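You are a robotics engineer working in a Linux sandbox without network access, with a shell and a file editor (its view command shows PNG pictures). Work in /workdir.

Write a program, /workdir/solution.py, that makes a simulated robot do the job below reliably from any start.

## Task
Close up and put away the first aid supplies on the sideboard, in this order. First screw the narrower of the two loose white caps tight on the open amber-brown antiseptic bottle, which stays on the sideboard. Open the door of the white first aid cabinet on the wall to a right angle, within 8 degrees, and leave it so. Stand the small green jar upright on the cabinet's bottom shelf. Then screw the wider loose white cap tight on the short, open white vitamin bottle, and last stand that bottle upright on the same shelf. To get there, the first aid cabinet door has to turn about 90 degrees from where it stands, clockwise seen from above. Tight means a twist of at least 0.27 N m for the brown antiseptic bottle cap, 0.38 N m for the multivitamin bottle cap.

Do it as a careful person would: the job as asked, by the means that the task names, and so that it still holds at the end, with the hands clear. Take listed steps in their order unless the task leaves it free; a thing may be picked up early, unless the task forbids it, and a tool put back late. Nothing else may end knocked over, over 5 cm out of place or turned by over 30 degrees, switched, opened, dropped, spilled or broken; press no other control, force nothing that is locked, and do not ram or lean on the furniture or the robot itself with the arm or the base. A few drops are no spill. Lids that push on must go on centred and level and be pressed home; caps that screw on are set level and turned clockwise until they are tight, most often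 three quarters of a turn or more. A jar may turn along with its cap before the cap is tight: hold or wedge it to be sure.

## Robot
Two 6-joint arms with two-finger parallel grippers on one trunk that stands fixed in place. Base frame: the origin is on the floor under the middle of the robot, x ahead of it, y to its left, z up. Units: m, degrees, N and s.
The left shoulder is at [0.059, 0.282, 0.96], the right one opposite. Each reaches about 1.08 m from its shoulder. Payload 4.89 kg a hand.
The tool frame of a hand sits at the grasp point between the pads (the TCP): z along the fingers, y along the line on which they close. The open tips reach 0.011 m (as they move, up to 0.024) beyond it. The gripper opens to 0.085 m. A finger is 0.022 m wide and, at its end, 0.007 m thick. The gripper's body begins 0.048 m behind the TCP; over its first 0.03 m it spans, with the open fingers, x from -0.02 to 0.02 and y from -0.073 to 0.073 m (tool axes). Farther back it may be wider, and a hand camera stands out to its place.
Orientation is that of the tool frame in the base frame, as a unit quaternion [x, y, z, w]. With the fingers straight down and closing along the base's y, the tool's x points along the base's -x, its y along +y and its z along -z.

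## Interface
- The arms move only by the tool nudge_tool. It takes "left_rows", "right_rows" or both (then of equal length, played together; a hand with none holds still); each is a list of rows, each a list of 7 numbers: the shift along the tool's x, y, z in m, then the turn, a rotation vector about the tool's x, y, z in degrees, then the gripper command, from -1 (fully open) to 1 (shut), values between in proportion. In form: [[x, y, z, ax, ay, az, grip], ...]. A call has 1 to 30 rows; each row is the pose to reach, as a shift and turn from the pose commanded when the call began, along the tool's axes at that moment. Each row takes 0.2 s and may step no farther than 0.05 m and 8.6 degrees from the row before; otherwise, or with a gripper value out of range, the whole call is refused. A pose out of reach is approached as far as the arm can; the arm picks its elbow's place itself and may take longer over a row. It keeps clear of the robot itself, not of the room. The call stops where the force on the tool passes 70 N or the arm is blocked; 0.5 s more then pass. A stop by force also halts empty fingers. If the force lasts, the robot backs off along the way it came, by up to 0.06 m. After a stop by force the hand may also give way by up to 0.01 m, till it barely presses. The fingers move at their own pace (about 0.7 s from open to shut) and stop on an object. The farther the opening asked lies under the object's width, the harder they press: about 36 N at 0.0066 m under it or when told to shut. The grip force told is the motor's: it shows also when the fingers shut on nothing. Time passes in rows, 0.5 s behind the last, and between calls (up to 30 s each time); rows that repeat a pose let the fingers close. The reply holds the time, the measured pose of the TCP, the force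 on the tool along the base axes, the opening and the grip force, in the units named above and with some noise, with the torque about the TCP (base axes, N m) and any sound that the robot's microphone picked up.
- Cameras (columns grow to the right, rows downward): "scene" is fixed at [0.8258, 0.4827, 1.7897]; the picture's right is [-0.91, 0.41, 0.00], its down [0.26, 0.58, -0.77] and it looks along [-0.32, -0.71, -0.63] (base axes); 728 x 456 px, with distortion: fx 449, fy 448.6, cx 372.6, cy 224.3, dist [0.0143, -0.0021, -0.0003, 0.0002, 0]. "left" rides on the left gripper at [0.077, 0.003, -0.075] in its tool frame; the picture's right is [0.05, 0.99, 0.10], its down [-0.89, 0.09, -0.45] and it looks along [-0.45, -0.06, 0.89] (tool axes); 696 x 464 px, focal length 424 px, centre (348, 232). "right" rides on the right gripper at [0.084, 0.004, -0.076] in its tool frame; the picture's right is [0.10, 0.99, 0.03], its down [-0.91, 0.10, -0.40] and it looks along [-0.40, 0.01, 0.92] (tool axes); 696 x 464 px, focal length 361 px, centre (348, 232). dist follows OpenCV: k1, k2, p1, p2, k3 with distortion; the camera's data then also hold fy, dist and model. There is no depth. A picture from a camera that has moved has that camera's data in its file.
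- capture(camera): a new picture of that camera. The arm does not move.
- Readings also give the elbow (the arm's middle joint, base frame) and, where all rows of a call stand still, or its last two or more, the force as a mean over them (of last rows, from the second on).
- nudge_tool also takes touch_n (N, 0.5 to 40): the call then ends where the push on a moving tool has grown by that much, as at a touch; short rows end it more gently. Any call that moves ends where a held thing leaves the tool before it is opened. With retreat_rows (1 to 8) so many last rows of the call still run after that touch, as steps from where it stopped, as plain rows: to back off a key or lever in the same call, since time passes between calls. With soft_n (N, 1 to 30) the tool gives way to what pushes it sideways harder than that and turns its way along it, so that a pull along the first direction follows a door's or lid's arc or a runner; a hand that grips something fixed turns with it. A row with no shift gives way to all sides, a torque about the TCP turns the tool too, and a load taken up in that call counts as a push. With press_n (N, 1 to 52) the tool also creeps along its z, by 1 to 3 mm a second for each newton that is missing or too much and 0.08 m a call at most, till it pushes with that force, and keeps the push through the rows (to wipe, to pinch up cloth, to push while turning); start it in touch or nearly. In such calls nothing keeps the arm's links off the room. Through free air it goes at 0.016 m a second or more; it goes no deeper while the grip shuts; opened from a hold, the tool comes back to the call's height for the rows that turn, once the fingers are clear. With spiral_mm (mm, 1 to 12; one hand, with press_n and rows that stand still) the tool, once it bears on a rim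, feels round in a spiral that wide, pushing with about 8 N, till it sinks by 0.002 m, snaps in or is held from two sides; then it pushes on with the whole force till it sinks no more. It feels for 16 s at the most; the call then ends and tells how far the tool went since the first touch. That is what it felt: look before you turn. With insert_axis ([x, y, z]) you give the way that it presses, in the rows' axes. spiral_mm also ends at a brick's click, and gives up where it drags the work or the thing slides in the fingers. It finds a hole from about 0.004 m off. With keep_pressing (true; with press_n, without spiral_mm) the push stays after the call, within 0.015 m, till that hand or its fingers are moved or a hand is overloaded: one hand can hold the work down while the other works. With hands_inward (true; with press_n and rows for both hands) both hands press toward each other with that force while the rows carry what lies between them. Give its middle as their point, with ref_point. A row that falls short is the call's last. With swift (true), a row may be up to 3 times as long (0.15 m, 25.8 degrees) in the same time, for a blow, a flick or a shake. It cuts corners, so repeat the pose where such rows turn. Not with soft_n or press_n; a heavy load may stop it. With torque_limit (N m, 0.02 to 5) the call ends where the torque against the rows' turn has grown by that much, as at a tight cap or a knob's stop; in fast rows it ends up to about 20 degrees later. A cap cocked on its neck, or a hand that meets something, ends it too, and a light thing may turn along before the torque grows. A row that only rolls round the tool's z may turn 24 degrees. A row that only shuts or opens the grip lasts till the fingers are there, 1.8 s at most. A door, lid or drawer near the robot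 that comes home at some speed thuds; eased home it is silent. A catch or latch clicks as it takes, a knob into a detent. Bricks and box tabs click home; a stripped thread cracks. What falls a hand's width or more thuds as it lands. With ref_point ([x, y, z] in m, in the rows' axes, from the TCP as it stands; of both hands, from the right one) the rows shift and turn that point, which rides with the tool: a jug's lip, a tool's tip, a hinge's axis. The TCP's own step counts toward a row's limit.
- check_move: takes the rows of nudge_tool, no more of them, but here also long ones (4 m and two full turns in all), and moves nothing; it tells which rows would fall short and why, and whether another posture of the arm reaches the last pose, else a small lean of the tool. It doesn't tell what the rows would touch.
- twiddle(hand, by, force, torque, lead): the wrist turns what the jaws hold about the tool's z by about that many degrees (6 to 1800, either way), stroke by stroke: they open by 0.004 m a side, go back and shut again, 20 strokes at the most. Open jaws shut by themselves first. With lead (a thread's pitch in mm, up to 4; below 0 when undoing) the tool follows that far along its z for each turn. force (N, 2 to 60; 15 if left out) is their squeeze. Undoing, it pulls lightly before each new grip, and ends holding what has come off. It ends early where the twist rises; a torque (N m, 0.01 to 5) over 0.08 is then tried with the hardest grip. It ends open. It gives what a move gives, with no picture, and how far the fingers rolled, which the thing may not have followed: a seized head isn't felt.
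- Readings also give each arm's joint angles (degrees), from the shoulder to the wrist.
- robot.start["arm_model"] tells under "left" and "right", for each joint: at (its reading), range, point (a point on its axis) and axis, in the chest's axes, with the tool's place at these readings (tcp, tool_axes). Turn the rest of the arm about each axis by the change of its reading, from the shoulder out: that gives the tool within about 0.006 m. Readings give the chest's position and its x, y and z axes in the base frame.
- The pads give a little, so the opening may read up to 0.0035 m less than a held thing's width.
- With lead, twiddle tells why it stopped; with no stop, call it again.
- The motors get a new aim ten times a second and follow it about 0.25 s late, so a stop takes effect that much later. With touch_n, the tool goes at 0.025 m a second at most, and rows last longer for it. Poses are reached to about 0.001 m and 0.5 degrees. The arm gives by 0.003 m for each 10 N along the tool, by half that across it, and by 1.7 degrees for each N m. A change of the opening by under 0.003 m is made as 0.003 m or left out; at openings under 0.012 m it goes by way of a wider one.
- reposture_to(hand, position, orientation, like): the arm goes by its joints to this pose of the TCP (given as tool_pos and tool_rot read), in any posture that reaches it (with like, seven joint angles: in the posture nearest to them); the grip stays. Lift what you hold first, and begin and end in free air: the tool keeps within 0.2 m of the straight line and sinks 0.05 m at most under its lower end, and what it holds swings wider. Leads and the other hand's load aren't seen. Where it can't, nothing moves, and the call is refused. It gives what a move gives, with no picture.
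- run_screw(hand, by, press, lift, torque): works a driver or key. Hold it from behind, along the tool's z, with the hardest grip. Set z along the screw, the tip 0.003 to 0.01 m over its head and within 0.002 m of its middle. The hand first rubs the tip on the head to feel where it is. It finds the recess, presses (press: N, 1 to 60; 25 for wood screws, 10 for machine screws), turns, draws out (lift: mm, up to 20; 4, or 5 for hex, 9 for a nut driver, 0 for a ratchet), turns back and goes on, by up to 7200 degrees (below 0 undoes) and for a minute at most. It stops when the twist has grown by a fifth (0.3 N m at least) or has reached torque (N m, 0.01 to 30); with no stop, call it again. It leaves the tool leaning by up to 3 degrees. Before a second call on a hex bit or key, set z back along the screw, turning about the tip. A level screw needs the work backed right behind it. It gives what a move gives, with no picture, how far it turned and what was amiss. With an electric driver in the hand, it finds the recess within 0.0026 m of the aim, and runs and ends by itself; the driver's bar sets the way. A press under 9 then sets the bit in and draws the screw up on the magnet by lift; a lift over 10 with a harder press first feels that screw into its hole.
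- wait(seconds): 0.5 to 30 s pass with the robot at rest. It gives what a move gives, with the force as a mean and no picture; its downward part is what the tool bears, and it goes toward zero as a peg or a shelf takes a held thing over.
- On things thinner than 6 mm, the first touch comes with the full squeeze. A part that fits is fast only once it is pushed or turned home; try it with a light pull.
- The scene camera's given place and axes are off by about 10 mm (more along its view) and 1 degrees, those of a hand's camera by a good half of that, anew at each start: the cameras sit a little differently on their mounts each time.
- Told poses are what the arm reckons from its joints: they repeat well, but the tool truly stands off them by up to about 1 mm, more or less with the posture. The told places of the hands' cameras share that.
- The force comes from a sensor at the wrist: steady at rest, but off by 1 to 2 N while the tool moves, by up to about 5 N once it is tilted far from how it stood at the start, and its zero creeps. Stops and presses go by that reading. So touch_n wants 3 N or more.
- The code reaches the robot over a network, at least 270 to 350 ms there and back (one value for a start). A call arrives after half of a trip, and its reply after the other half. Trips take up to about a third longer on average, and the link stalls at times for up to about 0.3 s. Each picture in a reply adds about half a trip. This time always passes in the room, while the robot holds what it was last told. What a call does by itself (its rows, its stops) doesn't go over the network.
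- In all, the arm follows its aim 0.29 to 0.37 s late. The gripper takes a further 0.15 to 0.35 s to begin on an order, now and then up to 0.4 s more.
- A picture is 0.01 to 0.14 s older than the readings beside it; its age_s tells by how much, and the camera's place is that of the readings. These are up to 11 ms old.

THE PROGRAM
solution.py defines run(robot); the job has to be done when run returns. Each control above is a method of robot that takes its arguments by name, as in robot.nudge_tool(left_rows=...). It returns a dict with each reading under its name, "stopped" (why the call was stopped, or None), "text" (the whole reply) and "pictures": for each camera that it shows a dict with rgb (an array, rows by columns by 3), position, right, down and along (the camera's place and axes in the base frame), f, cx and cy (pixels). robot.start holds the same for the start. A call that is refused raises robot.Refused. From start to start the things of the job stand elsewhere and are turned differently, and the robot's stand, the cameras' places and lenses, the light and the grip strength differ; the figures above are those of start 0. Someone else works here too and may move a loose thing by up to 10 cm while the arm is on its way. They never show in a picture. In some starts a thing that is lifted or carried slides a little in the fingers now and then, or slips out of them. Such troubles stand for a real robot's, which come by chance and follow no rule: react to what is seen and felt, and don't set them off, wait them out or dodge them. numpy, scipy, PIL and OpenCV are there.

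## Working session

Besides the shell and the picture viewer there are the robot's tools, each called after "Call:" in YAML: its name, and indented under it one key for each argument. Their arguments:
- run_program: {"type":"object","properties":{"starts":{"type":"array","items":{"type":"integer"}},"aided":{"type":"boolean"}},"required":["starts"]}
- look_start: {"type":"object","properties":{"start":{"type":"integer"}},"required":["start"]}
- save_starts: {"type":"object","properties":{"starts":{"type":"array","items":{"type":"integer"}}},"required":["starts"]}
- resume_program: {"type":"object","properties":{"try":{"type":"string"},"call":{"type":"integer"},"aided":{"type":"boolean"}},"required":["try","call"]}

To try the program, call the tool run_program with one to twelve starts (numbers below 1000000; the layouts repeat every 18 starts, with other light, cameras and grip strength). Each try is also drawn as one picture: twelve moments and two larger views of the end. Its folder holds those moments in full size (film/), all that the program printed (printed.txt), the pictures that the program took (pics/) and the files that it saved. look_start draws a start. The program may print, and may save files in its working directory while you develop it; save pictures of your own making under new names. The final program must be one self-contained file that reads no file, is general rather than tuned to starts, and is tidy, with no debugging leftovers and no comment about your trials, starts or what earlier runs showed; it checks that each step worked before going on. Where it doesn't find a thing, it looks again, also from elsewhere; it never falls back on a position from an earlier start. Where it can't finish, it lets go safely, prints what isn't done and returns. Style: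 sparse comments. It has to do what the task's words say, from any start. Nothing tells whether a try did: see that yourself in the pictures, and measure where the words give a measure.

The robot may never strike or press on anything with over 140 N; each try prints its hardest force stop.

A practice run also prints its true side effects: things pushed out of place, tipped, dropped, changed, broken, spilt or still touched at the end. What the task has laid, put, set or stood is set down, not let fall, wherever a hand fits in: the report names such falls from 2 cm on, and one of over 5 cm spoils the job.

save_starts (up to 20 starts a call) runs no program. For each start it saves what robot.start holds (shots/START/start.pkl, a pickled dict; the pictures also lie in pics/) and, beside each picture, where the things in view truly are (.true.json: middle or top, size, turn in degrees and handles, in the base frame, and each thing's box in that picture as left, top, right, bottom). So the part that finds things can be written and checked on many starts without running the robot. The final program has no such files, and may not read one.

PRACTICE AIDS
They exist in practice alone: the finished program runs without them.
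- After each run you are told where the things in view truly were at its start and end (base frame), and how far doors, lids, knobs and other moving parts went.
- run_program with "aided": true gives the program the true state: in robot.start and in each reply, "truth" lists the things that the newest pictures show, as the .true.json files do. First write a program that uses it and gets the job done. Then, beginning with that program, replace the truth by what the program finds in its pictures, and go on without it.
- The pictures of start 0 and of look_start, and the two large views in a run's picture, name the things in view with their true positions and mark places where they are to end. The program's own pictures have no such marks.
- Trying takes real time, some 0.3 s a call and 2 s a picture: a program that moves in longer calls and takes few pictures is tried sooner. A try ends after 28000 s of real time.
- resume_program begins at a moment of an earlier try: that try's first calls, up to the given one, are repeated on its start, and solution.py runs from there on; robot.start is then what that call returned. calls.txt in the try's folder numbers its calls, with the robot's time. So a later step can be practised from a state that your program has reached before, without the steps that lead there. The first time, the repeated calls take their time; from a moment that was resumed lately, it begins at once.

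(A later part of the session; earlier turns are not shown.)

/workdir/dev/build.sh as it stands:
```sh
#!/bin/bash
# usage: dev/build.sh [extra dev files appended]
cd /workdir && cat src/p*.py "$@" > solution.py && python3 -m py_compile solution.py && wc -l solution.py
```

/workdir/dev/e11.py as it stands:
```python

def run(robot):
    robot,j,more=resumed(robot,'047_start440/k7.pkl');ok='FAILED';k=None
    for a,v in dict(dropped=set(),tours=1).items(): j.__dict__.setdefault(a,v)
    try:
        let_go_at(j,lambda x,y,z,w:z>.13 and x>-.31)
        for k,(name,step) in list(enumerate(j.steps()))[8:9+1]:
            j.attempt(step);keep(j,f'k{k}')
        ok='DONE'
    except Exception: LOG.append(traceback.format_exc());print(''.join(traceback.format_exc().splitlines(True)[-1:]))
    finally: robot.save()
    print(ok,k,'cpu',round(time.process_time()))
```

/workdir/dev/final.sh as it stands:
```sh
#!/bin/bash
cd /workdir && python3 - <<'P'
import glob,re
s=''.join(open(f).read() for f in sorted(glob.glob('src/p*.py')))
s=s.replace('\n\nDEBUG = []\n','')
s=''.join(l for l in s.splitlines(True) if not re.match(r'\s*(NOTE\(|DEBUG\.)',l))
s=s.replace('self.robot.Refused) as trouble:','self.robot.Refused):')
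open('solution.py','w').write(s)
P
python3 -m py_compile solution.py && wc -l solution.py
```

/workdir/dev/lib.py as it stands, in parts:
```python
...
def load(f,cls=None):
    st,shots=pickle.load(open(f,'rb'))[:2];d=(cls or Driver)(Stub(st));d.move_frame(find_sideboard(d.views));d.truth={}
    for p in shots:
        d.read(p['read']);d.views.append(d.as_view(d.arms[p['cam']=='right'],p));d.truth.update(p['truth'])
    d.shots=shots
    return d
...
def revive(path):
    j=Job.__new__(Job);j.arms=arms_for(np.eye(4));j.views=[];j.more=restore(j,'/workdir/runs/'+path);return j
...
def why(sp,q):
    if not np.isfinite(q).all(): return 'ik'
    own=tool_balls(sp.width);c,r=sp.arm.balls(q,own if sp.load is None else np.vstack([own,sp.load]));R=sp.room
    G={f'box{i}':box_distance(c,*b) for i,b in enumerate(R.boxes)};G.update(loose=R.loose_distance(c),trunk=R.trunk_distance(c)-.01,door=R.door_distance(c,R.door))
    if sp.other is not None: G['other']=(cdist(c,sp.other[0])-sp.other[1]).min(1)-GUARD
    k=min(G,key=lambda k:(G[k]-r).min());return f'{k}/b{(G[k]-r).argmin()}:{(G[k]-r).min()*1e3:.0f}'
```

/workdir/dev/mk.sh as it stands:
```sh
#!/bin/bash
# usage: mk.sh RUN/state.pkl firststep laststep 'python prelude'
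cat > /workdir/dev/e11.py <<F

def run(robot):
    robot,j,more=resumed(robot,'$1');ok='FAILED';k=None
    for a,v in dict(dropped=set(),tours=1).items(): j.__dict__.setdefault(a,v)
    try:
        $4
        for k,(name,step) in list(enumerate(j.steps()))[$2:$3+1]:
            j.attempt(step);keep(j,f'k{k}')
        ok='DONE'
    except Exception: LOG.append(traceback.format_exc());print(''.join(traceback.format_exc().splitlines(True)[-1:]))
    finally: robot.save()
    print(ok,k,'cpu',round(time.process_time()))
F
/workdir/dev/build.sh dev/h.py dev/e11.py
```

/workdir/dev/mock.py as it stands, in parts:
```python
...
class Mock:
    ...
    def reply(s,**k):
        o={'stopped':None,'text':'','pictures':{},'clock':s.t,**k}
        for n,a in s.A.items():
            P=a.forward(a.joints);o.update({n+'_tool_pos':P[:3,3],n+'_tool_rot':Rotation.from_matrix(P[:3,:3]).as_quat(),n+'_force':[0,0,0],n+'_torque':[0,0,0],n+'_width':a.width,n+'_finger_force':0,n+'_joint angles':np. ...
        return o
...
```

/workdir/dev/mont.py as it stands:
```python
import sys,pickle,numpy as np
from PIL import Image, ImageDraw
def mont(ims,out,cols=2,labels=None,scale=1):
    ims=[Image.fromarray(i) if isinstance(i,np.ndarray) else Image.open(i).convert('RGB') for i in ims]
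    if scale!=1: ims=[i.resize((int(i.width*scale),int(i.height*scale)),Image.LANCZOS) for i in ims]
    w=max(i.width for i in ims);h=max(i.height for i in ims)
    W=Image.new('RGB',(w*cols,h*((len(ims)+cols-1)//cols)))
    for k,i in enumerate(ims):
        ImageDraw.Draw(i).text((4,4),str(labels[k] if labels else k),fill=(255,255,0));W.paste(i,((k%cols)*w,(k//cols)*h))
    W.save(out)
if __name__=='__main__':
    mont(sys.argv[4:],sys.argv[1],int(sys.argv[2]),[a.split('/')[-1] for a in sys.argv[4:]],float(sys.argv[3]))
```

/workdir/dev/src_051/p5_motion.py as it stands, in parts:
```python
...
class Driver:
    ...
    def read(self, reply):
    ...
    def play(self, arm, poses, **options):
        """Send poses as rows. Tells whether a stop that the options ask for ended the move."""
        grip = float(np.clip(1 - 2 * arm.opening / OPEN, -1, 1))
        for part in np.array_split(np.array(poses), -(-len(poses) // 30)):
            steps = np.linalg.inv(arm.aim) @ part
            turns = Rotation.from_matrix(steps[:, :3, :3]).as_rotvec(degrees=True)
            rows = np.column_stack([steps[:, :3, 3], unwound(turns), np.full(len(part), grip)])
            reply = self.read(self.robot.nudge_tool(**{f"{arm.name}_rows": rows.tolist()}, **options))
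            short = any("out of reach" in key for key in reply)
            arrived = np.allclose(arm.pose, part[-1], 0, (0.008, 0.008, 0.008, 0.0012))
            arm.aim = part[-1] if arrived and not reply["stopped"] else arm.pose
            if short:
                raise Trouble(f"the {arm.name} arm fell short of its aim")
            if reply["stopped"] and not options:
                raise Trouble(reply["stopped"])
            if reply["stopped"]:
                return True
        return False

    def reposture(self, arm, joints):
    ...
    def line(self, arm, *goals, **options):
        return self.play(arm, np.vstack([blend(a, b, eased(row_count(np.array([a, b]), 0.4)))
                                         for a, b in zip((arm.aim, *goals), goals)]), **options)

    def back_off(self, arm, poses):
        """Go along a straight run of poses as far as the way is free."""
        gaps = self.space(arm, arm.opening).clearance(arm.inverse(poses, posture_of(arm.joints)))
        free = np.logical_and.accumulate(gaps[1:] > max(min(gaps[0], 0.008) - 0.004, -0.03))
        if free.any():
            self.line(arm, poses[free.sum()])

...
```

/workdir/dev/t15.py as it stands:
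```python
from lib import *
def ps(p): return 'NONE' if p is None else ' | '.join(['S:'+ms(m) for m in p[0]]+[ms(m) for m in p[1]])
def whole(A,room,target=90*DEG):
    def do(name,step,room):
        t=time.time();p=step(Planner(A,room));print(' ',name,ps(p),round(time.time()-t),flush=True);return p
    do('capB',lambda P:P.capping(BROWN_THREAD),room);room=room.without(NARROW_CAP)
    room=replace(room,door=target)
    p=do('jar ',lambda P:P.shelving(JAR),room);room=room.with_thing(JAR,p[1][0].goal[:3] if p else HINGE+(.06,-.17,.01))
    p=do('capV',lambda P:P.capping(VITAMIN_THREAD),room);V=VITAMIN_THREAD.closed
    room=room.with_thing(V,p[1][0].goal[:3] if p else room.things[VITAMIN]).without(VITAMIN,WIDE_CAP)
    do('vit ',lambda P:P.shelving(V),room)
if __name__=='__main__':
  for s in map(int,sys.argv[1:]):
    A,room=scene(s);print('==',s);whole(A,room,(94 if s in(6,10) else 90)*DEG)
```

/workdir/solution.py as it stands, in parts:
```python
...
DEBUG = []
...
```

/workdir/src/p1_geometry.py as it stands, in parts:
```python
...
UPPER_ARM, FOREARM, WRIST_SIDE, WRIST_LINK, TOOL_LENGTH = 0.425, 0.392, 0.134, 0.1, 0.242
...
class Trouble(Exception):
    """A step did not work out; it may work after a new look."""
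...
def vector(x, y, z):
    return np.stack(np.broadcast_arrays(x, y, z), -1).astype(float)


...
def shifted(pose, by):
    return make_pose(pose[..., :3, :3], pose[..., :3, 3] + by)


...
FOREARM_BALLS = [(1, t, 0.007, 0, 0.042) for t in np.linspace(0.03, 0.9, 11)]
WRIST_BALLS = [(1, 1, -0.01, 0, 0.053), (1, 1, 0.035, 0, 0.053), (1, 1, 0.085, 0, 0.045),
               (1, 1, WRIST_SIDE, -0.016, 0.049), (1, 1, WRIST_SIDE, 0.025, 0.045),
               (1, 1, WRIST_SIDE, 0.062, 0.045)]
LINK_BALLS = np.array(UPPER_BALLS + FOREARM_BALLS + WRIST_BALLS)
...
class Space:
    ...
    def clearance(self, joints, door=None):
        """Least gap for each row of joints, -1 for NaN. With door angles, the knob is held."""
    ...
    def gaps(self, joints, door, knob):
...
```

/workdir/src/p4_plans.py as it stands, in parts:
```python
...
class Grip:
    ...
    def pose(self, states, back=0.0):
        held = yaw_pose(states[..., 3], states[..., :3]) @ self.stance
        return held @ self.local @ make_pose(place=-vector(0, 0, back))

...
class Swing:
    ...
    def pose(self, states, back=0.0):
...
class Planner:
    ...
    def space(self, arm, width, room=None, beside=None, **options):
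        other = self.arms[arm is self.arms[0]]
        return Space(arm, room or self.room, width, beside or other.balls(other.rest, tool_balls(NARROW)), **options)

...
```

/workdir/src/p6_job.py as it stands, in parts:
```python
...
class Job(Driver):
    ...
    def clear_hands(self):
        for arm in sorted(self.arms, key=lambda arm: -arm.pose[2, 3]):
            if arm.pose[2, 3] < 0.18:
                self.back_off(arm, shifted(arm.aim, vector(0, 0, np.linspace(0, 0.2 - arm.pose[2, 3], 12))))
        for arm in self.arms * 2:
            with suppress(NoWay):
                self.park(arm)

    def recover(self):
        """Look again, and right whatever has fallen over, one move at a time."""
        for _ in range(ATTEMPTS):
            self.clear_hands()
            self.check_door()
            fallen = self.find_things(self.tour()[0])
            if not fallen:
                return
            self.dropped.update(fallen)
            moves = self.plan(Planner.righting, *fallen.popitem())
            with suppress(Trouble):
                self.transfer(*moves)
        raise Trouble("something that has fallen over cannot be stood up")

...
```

View /workdir/view/near2.png

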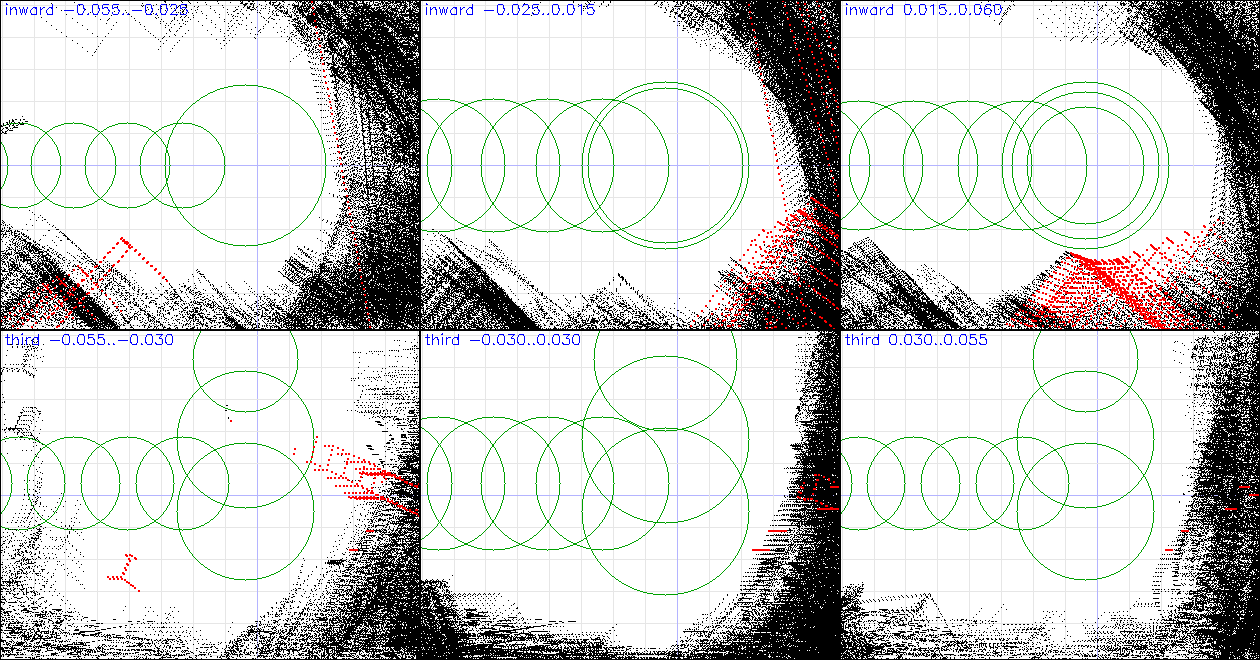

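```bash
cd /workdir; cp -r src dev/src_062; python3 - <<'E'
import re
def sub(f,a,b):
    s=open(f).read();assert s.count(a)==1,(f,a,s.count(a));open(f,'w').write(s.replace(a,b))
sub('src/p1_geometry.py','''WRIST_BALLS = [(1, 1, -0.01, 0, 0.053), (1, 1, 0.035, 0, 0.053), (1, 1, 0.085, 0, 0.045),
               (1, 1, WRIST_SIDE, -0.016, 0.049), (1, 1, WRIST_SIDE, 0.025, 0.045),
               (1, 1, WRIST_SIDE, 0.062, 0.045)]''','''WRIST_BALLS = [(1, 0.86, -0.02, 0, 0.056), (1, 0.86, 0.02, 0, 0.053),
               (1, 1, -0.01, 0, 0.053), (1, 1, 0.035, 0, 0.053), (1, 1, 0.085, 0, 0.045),
               (1, 1, WRIST_SIDE, -0.016, 0.049), (1, 1, WRIST_SIDE, 0.025, 0.045),
               (1, 1, WRIST_SIDE, 0.062, 0.045)]''')
f='src/p5_motion.py'
sub(f,'''            steps = np.linalg.inv(arm.aim) @ part
''','''            origin, steps = arm.aim, np.linalg.inv(arm.aim) @ part
''')
sub(f,'''            if reply["stopped"] and not options:
                raise Trouble(reply["stopped"])
            if reply["stopped"]:
                return True
        return False
''','''            if reply["stopped"] and options:
                return True
            if reply["stopped"]:
                if "blocked" in reply["stopped"]:
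                    self.retreat(arm, np.array([origin, *part]))
                raise Trouble(reply["stopped"])
        return False

    def retreat(self, arm, poses):
        """Take a blocked arm a little way back along the poses by which it came."""
        reached = np.abs(poses - arm.pose).sum((1, 2)).argmin()
        self.line(arm, poses[max(reached - 2, 0)], touch_n=20)
''')
sub(f,'''    def back_off(self, arm, poses):''','''    def back_off(self, arm, poses, margin=0.008):''')
sub(f,'''max(min(gaps[0], 0.008) - 0.004, -0.03)''','''max(min(gaps[0], margin) - 0.004, -0.03)''')
sub('src/p6_job.py','''                self.back_off(arm, shifted(arm.aim, vector(0, 0, np.linspace(0, 0.2 - arm.pose[2, 3], 12))))
''','''                with suppress(Trouble):
                    self.back_off(arm, shifted(arm.aim, vector(0, 0, np.linspace(0, 0.2 - arm.pose[2, 3], 12))), 0.025)
''')
E
grep -n "WRIST_BALLS\|LINK_BALLS" src/*.py | grep -v "^src/p1"; cat dev/mockall.sh; sed -n 1,200p dev/mock.py | cut -c1-220
```

```text
#!/bin/bash
cd /workdir/dev; export OMP_NUM_THREADS=1 OPENBLAS_NUM_THREADS=1
(python3 t17.py ${1:-0 6 10 1 2 3 4 5 8} > /tmp/m1.txt 2>&1 &  python3 t17.py ${2:-7 9 11 12 13 14 15 16 17} > /tmp/m2.txt 2>&1; wait); grep -hE "cpu|rror|Trouble:|NoWay:" /tmp/m1.txt /tmp/m2.txt | cut -c1-70 | tr '\n' ';'
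from lib import *
class Mock:
    class Refused(Exception): pass
    def __init__(s,st):
        s.start=st;s.A={a.name:a for a in arms_for(np.eye(4))};s.t=0;s.calls=0;s.trace=[]
        for n,a in s.A.items():
            a.joints=np.delete(st[n+'_joint angles'],2)*DEG;a.aim=a.forward(a.joints);p=st['pictures'][n]
            a.lens=np.linalg.inv(a.aim)@make_pose(np.column_stack([p[k] for k in('right','down','along')]),p['position'])
        s.obj=lambda name,pose:0
    def reply(s,**k):
        o={'stopped':None,'text':'','pictures':{},'clock':s.t,**k}
        for n,a in s.A.items():
            P=a.forward(a.joints);o.update({n+'_tool_pos':P[:3,3],n+'_tool_rot':Rotation.from_matrix(P[:3,:3]).as_quat(),n+'_force':[0,0,0],n+'_torque':[0,0,0],n+'_width':a.width,n+'_finger_force':0,n+'_joint angles':np.
        return o
    def go(s,a,P):
        def err(Q): return np.concatenate([P[:3,3]-Q[...,:3,3],.3*Rotation.from_matrix(P[:3,:3]@np.swapaxes(Q[...,:3,:3],-1,-2)).as_rotvec()],-1)
        for _ in range(12):
            e=err(a.forward(a.joints+np.vstack([np.zeros(6),1e-5*np.eye(6)])));J=-(e[1:]-e[0]).T/1e-5
            if np.abs(e[0]).max()<1e-5: break
            a.joints=np.clip(a.joints+np.linalg.solve(J.T@J+1e-5*np.eye(6),J.T@e[0]),JOINT_LOW,JOINT_HIGH)
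        return np.abs(e[0]).max()<.002
    def nudge_tool(s,left_rows=None,right_rows=None,**kw):
        s.calls+=1;s.t+=.9;k={}
        for n,rows in(('left',left_rows),('right',right_rows)):
            if rows is None: continue
            a=s.A[n];P0=a.aim;prev=np.eye(4);assert 1<=len(rows)<=30
            for r in np.array(rows):
                T=small_pose(np.r_[r[:3],r[3:6]*DEG]);d=np.linalg.inv(prev)@T;prev=T;rv=Rotation.from_matrix(d[:3,:3]).as_rotvec()/DEG
                roll=np.abs(rv[:2]).max()<1e-3
                if np.linalg.norm(d[:3,3])>.05 or np.linalg.norm(rv)>(24 if roll else 8.6): raise s.Refused(f'row too long {d[:3,3]} {rv}')
                a.aim=P0@T;s.t+=.2
                if not s.go(a,a.aim): k['x out of reach']=1
                s.trace.append((n,a.joints.copy(),a.width))
            a.width=max((1-r[6])/2*OPEN,s.obj(n,a.aim))
        return s.reply(**k)
    def reposture_to(s,hand,position,orientation,like):
        a=s.A[hand];a.joints=np.delete(like,2)*DEG;a.aim=a.forward(a.joints);s.t+=2;s.calls+=1;return s.reply()
    def wait(s,seconds): s.t+=seconds;return s.reply()
    def capture(s,camera):
        a=s.A[camera];C=a.forward(a.joints)@a.lens;p=dict(s.start['pictures'][camera]);p.update(position=C[:3,3],right=C[:3,0],down=C[:3,1],along=C[:3,2])
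        return {'pictures':{camera:p}}
```

```bash
cd /workdir; cp /tmp/m1.txt /tmp/m1.old 2>/dev/null; cp /tmp/m2.txt /tmp/m2.old 2>/dev/null; cat dev/t17.py | cut -c1-200; time dev/mockall.sh
```

```text
from mock import *
import lib
from t15 import ps
def NOTE(kind,*a):
    if kind=='plan': print(' plan',a[0] and ''.join(map(lean,a[0][1])),ps(a[0]),flush=True)
    if kind in('swing','trouble'): print(' ',kind,*a,flush=True)
lib.NOTE=NOTE;lib.is_gone=lambda *a:False;lib.fit_thing=lambda v,s,p,*a:(p,1)
class MJ(Job):
    def survey(j):
        A,room=scene(j.s);j.move_frame(np.linalg.inv(room.robot));j.room=replace(room,clutter=None)
        for a,b in zip(j.arms,A): a.rest=b.rest
        j.room=room
    def sight(j,view,shape,foot,*a): return foot+np.r_[RANDOM.normal(size=2)*.001,0]
    def clasp(j,arm,r,name): j.set_opening(arm,2*r)
    def creep(j,arm,goal,**o): Job.creep(j,arm,shifted(goal,.0085*UP*(o['touch_n']==4)),**o);return o['touch_n']==4
    def screw(j,th,m,state):
        j.clasp(m.grip.arm,th.cap.radius,'');j.play(m.grip.arm,m.grip.pose(np.linspace(state,m.goal,36)))
    def look_with_either(j,look,name):
        v=Job.look_with_either(j,look,name);lib.find_door_angle=lambda *a:j.room.door;print('  look',name,v.eye.round(2));return v
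    def check_shelf(j): j.look_with_either(SHELF_LOOK,'shelf')
if __name__=='__main__':
  for s in map(int,sys.argv[1:]):
    m=Mock(start(s));j=MJ(m);j.s=s;t=time.time();print('==',s)
    try:
        for name,step in j.steps(): step()
    except Exception: print(''.join(traceback.format_exc().splitlines(True)[-12:]))
    print(s,'cpu',round(time.time()-t),'sim',round(m.t),m.calls,flush=True)
ValueError: operands could not be broadcast together with shapes (4,) ;0 cpu 28 sim 113 36;ValueError: operands could not be broadcast together with shapes (4,) ;6 cpu 27 sim 122 38;ValueError: operands could not be broadcast together with shapes (4,) ;10 cpu 27 sim 118 35;ValueError: operands could not be broadcast together with shapes (4,) ;1 cpu 18 sim 73 27;ValueError: operands could not be broadcast together with shapes (4,) ;2 cpu 16 sim 70 27;ValueError: operands could not be broadcast together with shapes (4,) ;3 cpu 18 sim 81 28;ValueError: operands could not be broadcast together with shapes (4,) ;4 cpu 17 sim 73 27;ValueError: operands could not be broadcast together with shapes (4,) ;5 cpu 20 sim 80 29;ValueError: operands could not be broadcast together with shapes (4,) ;8 cpu 16 sim 79 28;ValueError: operands could not be broadcast together with shapes (4,) ;7 cpu 27 sim 120 37;ValueError: operands could not be broadcast together with shapes (4,) ;9 cpu 17 sim 79 29;ValueError: operands could not be broadcast together with shapes (4,) ;11 cpu 19 sim 83 28;ValueError: operands could not be broadcast together with shapes (4,) ;12 cpu 19 sim 79 28;ValueError: operands could not be broadcast together with shapes (4,) ;13 cpu 19 sim 77 28;ValueError: operands could not be broadcast together with shapes (4,) ;14 cpu 17 sim 81 29;ValueError: operands could not be broadcast together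 with shapes (4,) ;15 cpu 16 sim 73 27;ValueError: operands could not be broadcast together with shapes (4,) ;16 cpu 16 sim 80 28;ValueError: operands could not be broadcast together with shapes (4,) ;17 cpu 17 sim 82 29;
real	3m8.961s
user	5m53.791s
sys	0m1.384s
```

```bash
cd /workdir; tail -14 /tmp/m1.txt | cut -c1-140 | head -8; sed -i 's/np.linspace(state,m.goal,36)/np.linspace(m.start,m.goal,36)/' dev/t17.py; sed -i 's/def look_with_either(j,look,name):/def look_with_either(j,look,name):/' dev/t17.py; time dev/mockall.sh
```

```text
  File "/workdir/src/p6_job.py", line 31, in <lambda>
    ("capping the antiseptic bottle", lambda: self.cap(BROWN_THREAD)),
                                              ~~~~~~~~^^^^^^^^^^^^^^
  File "/workdir/src/p6_job.py", line 282, in cap
    self.screw(thread, turn, seated[:2])
    ~~~~~~~~~~^^^^^^^^^^^^^^^^^^^^^^^^^^
  File "/workdir/dev/t17.py", line 17, in screw
    j.clasp(m.grip.arm,th.cap.radius,'');j.play(m.grip.arm,m.grip.pose(np.linspace(state,m.goal,36)))
Still running in the background as job /tmp/bash_jobs.1000/933bb76cf93a (pid 30254).
```

```bash
tail -n +9 /tmp/bash_jobs.1000/933bb76cf93a/stdout; echo; grep -h "cpu" /tmp/m1.old /tmp/m2.old | tr '\n' ';'; echo; awk '/^== 6/,/^10 cpu/' /tmp/m1.txt | grep -v look | cut -c1-220; cd /workdir; dev/mk.sh 047_start440/k7.pkl 8 9 'let_go_at(j,lambda x,y,z,w:z>.13 and x>-.31)'
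```

```text
0 cpu 103 sim 494 135;6 cpu 105 sim 580 154;10 cpu 130 sim 609 163;1 cpu 65 sim 379 115;2 cpu 72 sim 348 104;3 cpu 79 sim 358 105;4 cpu 82 sim 407 121;5 cpu 82 sim 376 113;8 cpu 65 sim 351 106;7 cpu 121 sim 520 143;9 cpu 89 sim 383 116;11 cpu 79 sim 346 105;12 cpu 76 sim 374 110;13 cpu 72 sim 349 103;14 cpu 85 sim 373 110;15 cpu 73 sim 328 95;16 cpu 97 sim 377 110;17 cpu 76 sim 413 126;
0 cpu 105 sim 486 134;6 cpu 117 sim 575 157;10 cpu 133 sim 608 162;1 cpu 59 sim 363 110;2 cpu 71 sim 358 109;3 cpu 76 sim 354 105;4 cpu 82 sim 405 120;5 cpu 86 sim 365 107;8 cpu 70 sim 349 104;7 cpu 123 sim 530 148;9 cpu 83 sim 388 116;11 cpu 82 sim 384 113;12 cpu 73 sim 371 111;13 cpu 66 sim 355 105;14 cpu 75 sim 359 109;15 cpu 76 sim 354 106;16 cpu 87 sim 362 107;17 cpu 78 sim 412 125;
== 6
 plan  S:l(-1, 1) p28- y0>-10 [-0.26  0.07] d0.19 n4 z0.01 | r(1, 1) p28- y20>20 [-0.26  0.07] d0.00 n0 z0.00 | l(1, 1) p80- y10>-10 [-0.26  0.07] d0.12 n2 z0.19 | l(1, 1) p90- y80>-40 [-0.26  0.07] d0.00 n0 z0.00
 plan  l(-1, 1) p28- y-10>0 [-0.11  0.19] d0.18 n3 z0.01
 plan  lean32 S:l(1, 1) p48- y100>70 [-0.21  0.19] d0.18 n2 z0.01 | l(1, 1) p37- y70>6 [-0.09  0.16] d0.12 n3 z0.36
  swing left (1, 1) False [[0.0, 0.0], [57.0, 42.0]]
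  swing right (1, 1) True [[57.0, -56.0], [91.0, -35.0]]
 plan  lean30 l(1, 1) p37- y70>6 [-0.09  0.16] d0.12 n3 z0.36
 plan  l(-1, 1) p8+ y-10>-10 [-0.38  0.21] d0.00 n0 z0.00 | r(1, 1) p70- y60>90 [-0.38  0.21] d0.11 n2 z0.15 | r(1, 1) p80- y80>0 [-0.38  0.21] d0.00 n0 z0.00
 plan  lean36 l(1, 1) p28- y70>6 [-0.09  0.25] d0.29 n3 z0.36
6 cpu 105 sim 580 154
== 10
 plan  S:l(1, 1) p28- y0>-20 [-0.28  0.1 ] d0.25 n5 z0.03 | r(-1, 1) p12+ y0>0 [-0.28  0.1 ] d0.00 n0 z0.00 | l(1, 1) p80- y-60>-60 [-0.28  0.1 ] d0.12 n2 z0.19 | l(1, 1) p90- y60>-70 [-0.28  0.1 ] d0.00 n0 z0.00
 plan  l(1, 1) p35- y-20>0 [-0.15  0.31] d0.25 n4 z0.03
 plan  lean35 S:l(1, 1) p48- y110>80 [-0.21  0.22] d0.21 n4 z0.02 | l(1, 1) p37- y80>0 [-0.09  0.15] d0.13 n3 z0.36
  swing left (1, 1) False [[0.0, 0.0], [57.0, 42.0]]
  swing right (1, 1) True [[57.0, -56.0], [91.0, -35.0]]
 plan  lean28 l(1, 1) p37- y60>0 [-0.09  0.15] d0.13 n3 z0.36
 plan  r(-1, 1) p8+ y10>30 [-0.38  0.04] d0.21 n4 z0.03 | l(-1, 1) p70- y40>-10 [-0.38  0.04] d0.15 n4 z0.15 | l(1, 1) p90- y90>-40 [-0.38  0.04] d0.00 n0 z0.00
 plan  lean32 l(1, 1) p24- y-30>18 [-0.09  0.25] d0.36 n3 z0.36
10 cpu 130 sim 609 163
2262 solution.py
```

Call:
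resume_program:
  try: "047_start440"
  call: 151

```text
start 440: the program ran to its end; ended at 1057 s after 125 calls; force stops 0; side effects: tablet tipped; tablet tipped; tablet tipped; tablet tipped; tablet tipped; tablet tipped; picture: runs/063_start440/film.png
truly, at the start (base frame, m): brown antiseptic bottle middle [0.893, 0.163, 0.871], turned -145.0 degrees; first aid cabinet door middle [0.894, 0.023, 1.355], turned to 0.0 degrees (shut 0.0, open 105.0); green balm jar middle [0.741, 0.135, 0.83], turned 85.0 degrees; multivitamin bottle middle [0.649, -0.147, 0.853], turned 165.0 degrees
truly, at the end (base frame, m): brown antiseptic bottle middle [0.894, 0.162, 0.871], turned -145.0 degrees; first aid cabinet door middle [0.701, 0.196, 1.355], turned to 91.9 degrees (shut 0.0, open 105.0); green balm jar middle [0.939, -0.062, 1.162], turned 95.0 degrees; bottom first aid cabinet shelf top [0.967, 0.026, 1.137], turned -88.0 degrees; multivitamin bottle middle [0.945, 0.027, 1.185], turned -83.0 degrees
truly, parts that move: first aid cabinet door turns from 0 (shut) to 105 (open) degrees: 0 at the start, 0 to 91.9 on the way, 91.9 at the end; surface cleaner bottle trigger turns from 0 (shut) to 20 (open) degrees: -0 at the start, -0 to -0 on the way, -0 at the end; kitchen scale tare button slides from 0 (shut) to 2 (open) mm: -0 at the start, -0 to -0 on the way, -0 at the end; right sideboard door turns from 0 (shut) to 108 (open) degrees: 0 at the start, 0 to 0 on the way, 0 at the end
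# 9 nudge_tool {'heard': 'thud'}
LET GO 9 [-0.259 0.25 0.143]
TROUBLE # 14 the held thing left the tool
DONE 9 cpu 134
```

```bash
cd /workdir; grep -v "^held\|^things" runs/063_start440/log.txt | cut -c1-170; grep -c leant runs/063_start440/log.txt
```

```text
plan r(1, 1) p28- y-20>0 [-0.09 0.25] d0.16
sight #5 vitamin bottle agr 0.66 wood 0.00 off [ 3.5 -0.2 1.5] err [nan nan nan] None
# 9 nudge_tool {'heard': 'thud'}
LET GO 9 [-0.259 0.25 0.143]
TROUBLE # 14 the held thing left the tool
kept t14 call 14 t 590
angle 92.2 [-0.75 -0.04 0.5 ]
fallen [array([-0.1938, 0.1378, 0. , -0.7679])]
plan l(1, 1) p-48- lean90 y-44>-50 [-0.23 0.13] d0.04
sight #41 vitamin bottle agr 0.83 wood 0.00 off [-27.8 27.2 24.1] err [nan nan nan] None
lower [0.7 0.4 0.7]
sight #50 vitamin bottle agr 0.86 wood 0.00 off [-26.6 30.4 24.1] err [nan nan nan] None
angle 92.2 [-0.75 -0.05 0.5 ]
fallen [array([-0.2299, 0.1309, 0. , -0.8727])]
plan r(1, 1) p36- lean89 y-50>-40 [-0.2 0.13] d0.02
sight #76 vitamin bottle agr 0.86 wood 0.00 off [-27.9 33.9 26. ] err [nan nan nan] None
lower [0.7 0.2 0.6]
sight #86 vitamin bottle agr 0.52 wood 0.00 off [ 1.2 -0.8 0.9] err [nan nan nan] None
angle 92.2 [-0.75 -0.05 0.5 ]
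fallen []
plan r(1, 1) p28- y-30>0 [-0.09 0.25] d0.17
sight #113 vitamin bottle agr 0.58 wood 0.00 off [ 1.3 -0.4 0.7] err [nan nan nan] None
lower [-0.1 -0. -0.6]
sight #123 vitamin bottle agr 0.67 wood 0.00 off [-0.8 0.6 -0.1] err [nan nan nan] None
kept k8 call 123 t 1050
angle 92.2 [-0.75 -0.04 0.5 ]
kept k9 call 125 t 1056
0
```

View /workdir/runs/063_start440/film.png

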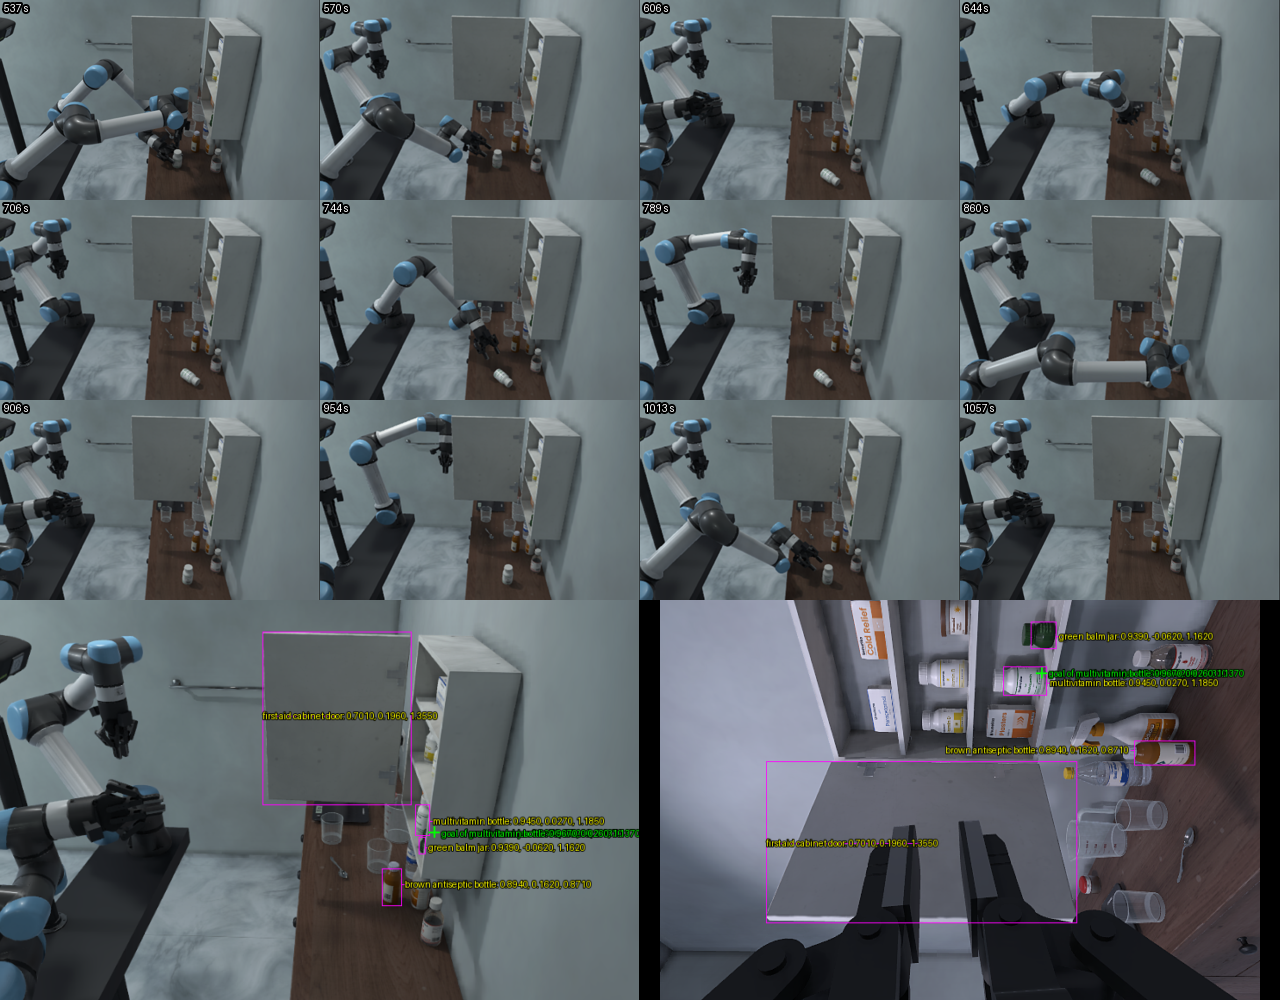

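```bash
cd /workdir/dev; cat > t60.py <<'E'
from lib import *
j=revive('062_start440/t54.pkl');rec=pickle.load(open('/workdir/runs/062_start440/rec.pkl','rb'));a=j.arms[0]
j.read(rec[54][2]);print('at the contact',why(j.space(a,a.opening),a.joints),a.pose[2,3].round(3))
j.read(rec[52][2]);a.aim=a.pose;j.line=lambda arm,p,**o:print('lift from',arm.pose[2,3].round(3),'to',p[2,3].round(3))
j.follow=lambda arm,rows,space=None:print('park',arm.name,len(rows),'least gap',space.clearance(rows).min().round(3))
j.clear_hands()
E
python3 t60.py; cd ..; dev/mk.sh 044_start427/t46.pkl 1 2 'j.dropped.add(NARROW_CAP);j.recover()'
```

```text
at the contact door/b26:1 0.146
lift from 0.083 to 0.104
park left 34 least gap 0.023
park left 35 least gap 0.027
2262 solution.py
```

Call:
resume_program:
  try: "044_start427"
  call: 46

```text
start 427: the program ran to its end; ended at 669 s after 141 calls; force stops 0; side effects: none; picture: runs/064_start427/film.png
truly, at the start (base frame, m): brown antiseptic bottle middle [0.818, 0.018, 0.871], turned -98.0 degrees; first aid cabinet door middle [0.851, -0.1, 1.354], turned to 0.0 degrees (shut 0.0, open 105.0); green balm jar middle [0.723, 0.023, 0.83], turned 100.0 degrees; multivitamin bottle middle [0.636, -0.104, 0.853], turned -142.0 degrees
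truly, at the end (base frame, m): brown antiseptic bottle middle [0.818, 0.017, 0.871], turned -98.0 degrees; first aid cabinet door middle [0.851, -0.1, 1.354], turned to 0.0 degrees (shut 0.0, open 105.0); green balm jar middle [0.723, 0.023, 0.83], turned 100.0 degrees; multivitamin bottle middle [0.636, -0.104, 0.853], turned -142.0 degrees; brown antiseptic bottle cap middle [0.818, 0.017, 0.932], turned 66.0 degrees; balm jar lid middle [0.723, 0.023, 0.852], turned 100.0 degrees; surface cleaner bottle middle [0.951, 0.041, 0.917], turned -79.0 degrees; tumbler middle [0.771, 0.18, 0.851], turned -54.0 degrees; surface cleaner bottle trigger middle [0.945, 0.071, 0.985], turned to -0.0 degrees (shut 0.0, open 20.0); teaspoon middle [0.651, 0.17, 0.812], turned -64.0 degrees; multivitamin bottle cap middle [0.694, -0.185, 0.814], turned 47.0 degrees; lid middle [0.941, -0.13, 0.934], turned -113.0 degrees; medicine bottle middle [0.941, -0.13, 0.873], turned -113.0 degrees; water bottle middle [0.945, 0.17, 0.911], turned -117.0 degrees; lid middle [0.945, 0.17, 1.015], turned -117.0 degrees; measuring jug middle [0.948, 0.383, 0.877], turned -130.0 degrees
truly, parts that move: first aid cabinet door turns from 0 (shut) to 105 (open) degrees: 0 at the start, 0 to 0 on the way, 0 at the end; kitchen scale tare button slides from 0 (shut) to 2 (open) mm: -0 at the start, -0 to -0 on the way, -0 at the end; surface cleaner bottle trigger turns from 0 (shut) to 20 (open) degrees: -0 at the start, -0 to -0 on the way, -0 at the end; right sideboard door turns from 0 (shut) to 108 (open) degrees: 0 at the start, 0 to 0 on the way, 0 at the end; top sideboard drawer slides from 0 (shut) to 308 (open) mm: 0 at the start, 0 to 0 on the way, 0 at the end
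DONE 2 cpu 85
```

```bash
cd /workdir; grep -v "^held\|^things\|^pull\|^sight" runs/064_start427/log.txt | cut -c1-170; dev/final.sh; python3 - <<'E'
import ast,re,collections
s=open('/workdir/solution.py').read();t=ast.parse(s)
print('long',[i+1 for i,l in enumerate(s.splitlines()) if len(l)>120])
words=collections.Counter(re.findall(r'\w+',s))
names=set()
for n in ast.walk(t):
    if isinstance(n,(ast.FunctionDef,ast.ClassDef)): names.add(n.name)
    elif isinstance(n,ast.Name) and isinstance(n.ctx,ast.Store): names.add(n.id)
    elif isinstance(n,ast.alias): names.add(n.asname or n.name)
print('once',[n for n in names if words[n]<2])
for f in ast.walk(t):
    if isinstance(f,ast.FunctionDef):
        st={n.id for n in ast.walk(f) if isinstance(n,ast.Name) and isinstance(n.ctx,ast.Store)}|{a.arg for a in f.args.args}
        ld={n.id for n in ast.walk(f) if isinstance(n,ast.Name) and isinstance(n.ctx,ast.Load)}
        u=st-ld-{'_','self'}
        if u: print(f.name,u)
print([l for l in s.splitlines() if re.search(r'NOTE|DEBUG|pickle|open\(|imwrite|truth|print\(',l)])
E
diff <(cat dev/final_v1.py) solution.py | grep -c '^[<>]'; md5sum solution.py
```

```text
fallen [None]
plan r(1, 1) p45+ lean89 y60>100 [-0.19 0.16] d0.07
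lower [ 0.2 -0.2 -0.5]
fallen [array([-0.1865, 0.1617, 0. , -1.4312])]
plan r(1, 1) p45+ lean90 y-82>-20 [-0.17 0.1 ] d0.06
lower [-0.2 0.2 -1.2]
fallen []
plan l(-1, 1) p3+ y0>0 [-0.33 0.4 ] d0.00 | r(1, 1) p80- y0>40 [-0.33 0.4 ] d0.34 | r(1, 1) p90- y-180>-310 [-0.33 0.4 ] d0.00
touch [ 0.2 -0.3 -0.3]
tight 452 0.1194 0.82
kept k1 call 127 t 624
plan l(1, 1) p35- y10>20 [-0.18 0.36] d0.15
lower [-0. -0.1 1.3]
kept k2 call 141 t 668
2140 solution.py
long []
once []
['        print("Both bottles are capped, the cabinet stands open and the supplies are on its bottom shelf.")', '        print(f"Stopped: {trouble}. Not done: {\', \'.join(name for name, _ in steps)}.")']
150
2f0ac65f182d7bb4196718daea3c3eb7  solution.py
```

```bash
cd /workdir; cp solution.py dev/final_v2.py; rm -rf dev/src_v2; cp -r src dev/src_v2; python3 -c "print([s%18 for s in (612,1861,2400,3160,4501,5690,70005,81004,90023,100016)])"
```

```text
[0, 7, 6, 10, 1, 2, 3, 4, 5, 8]
```

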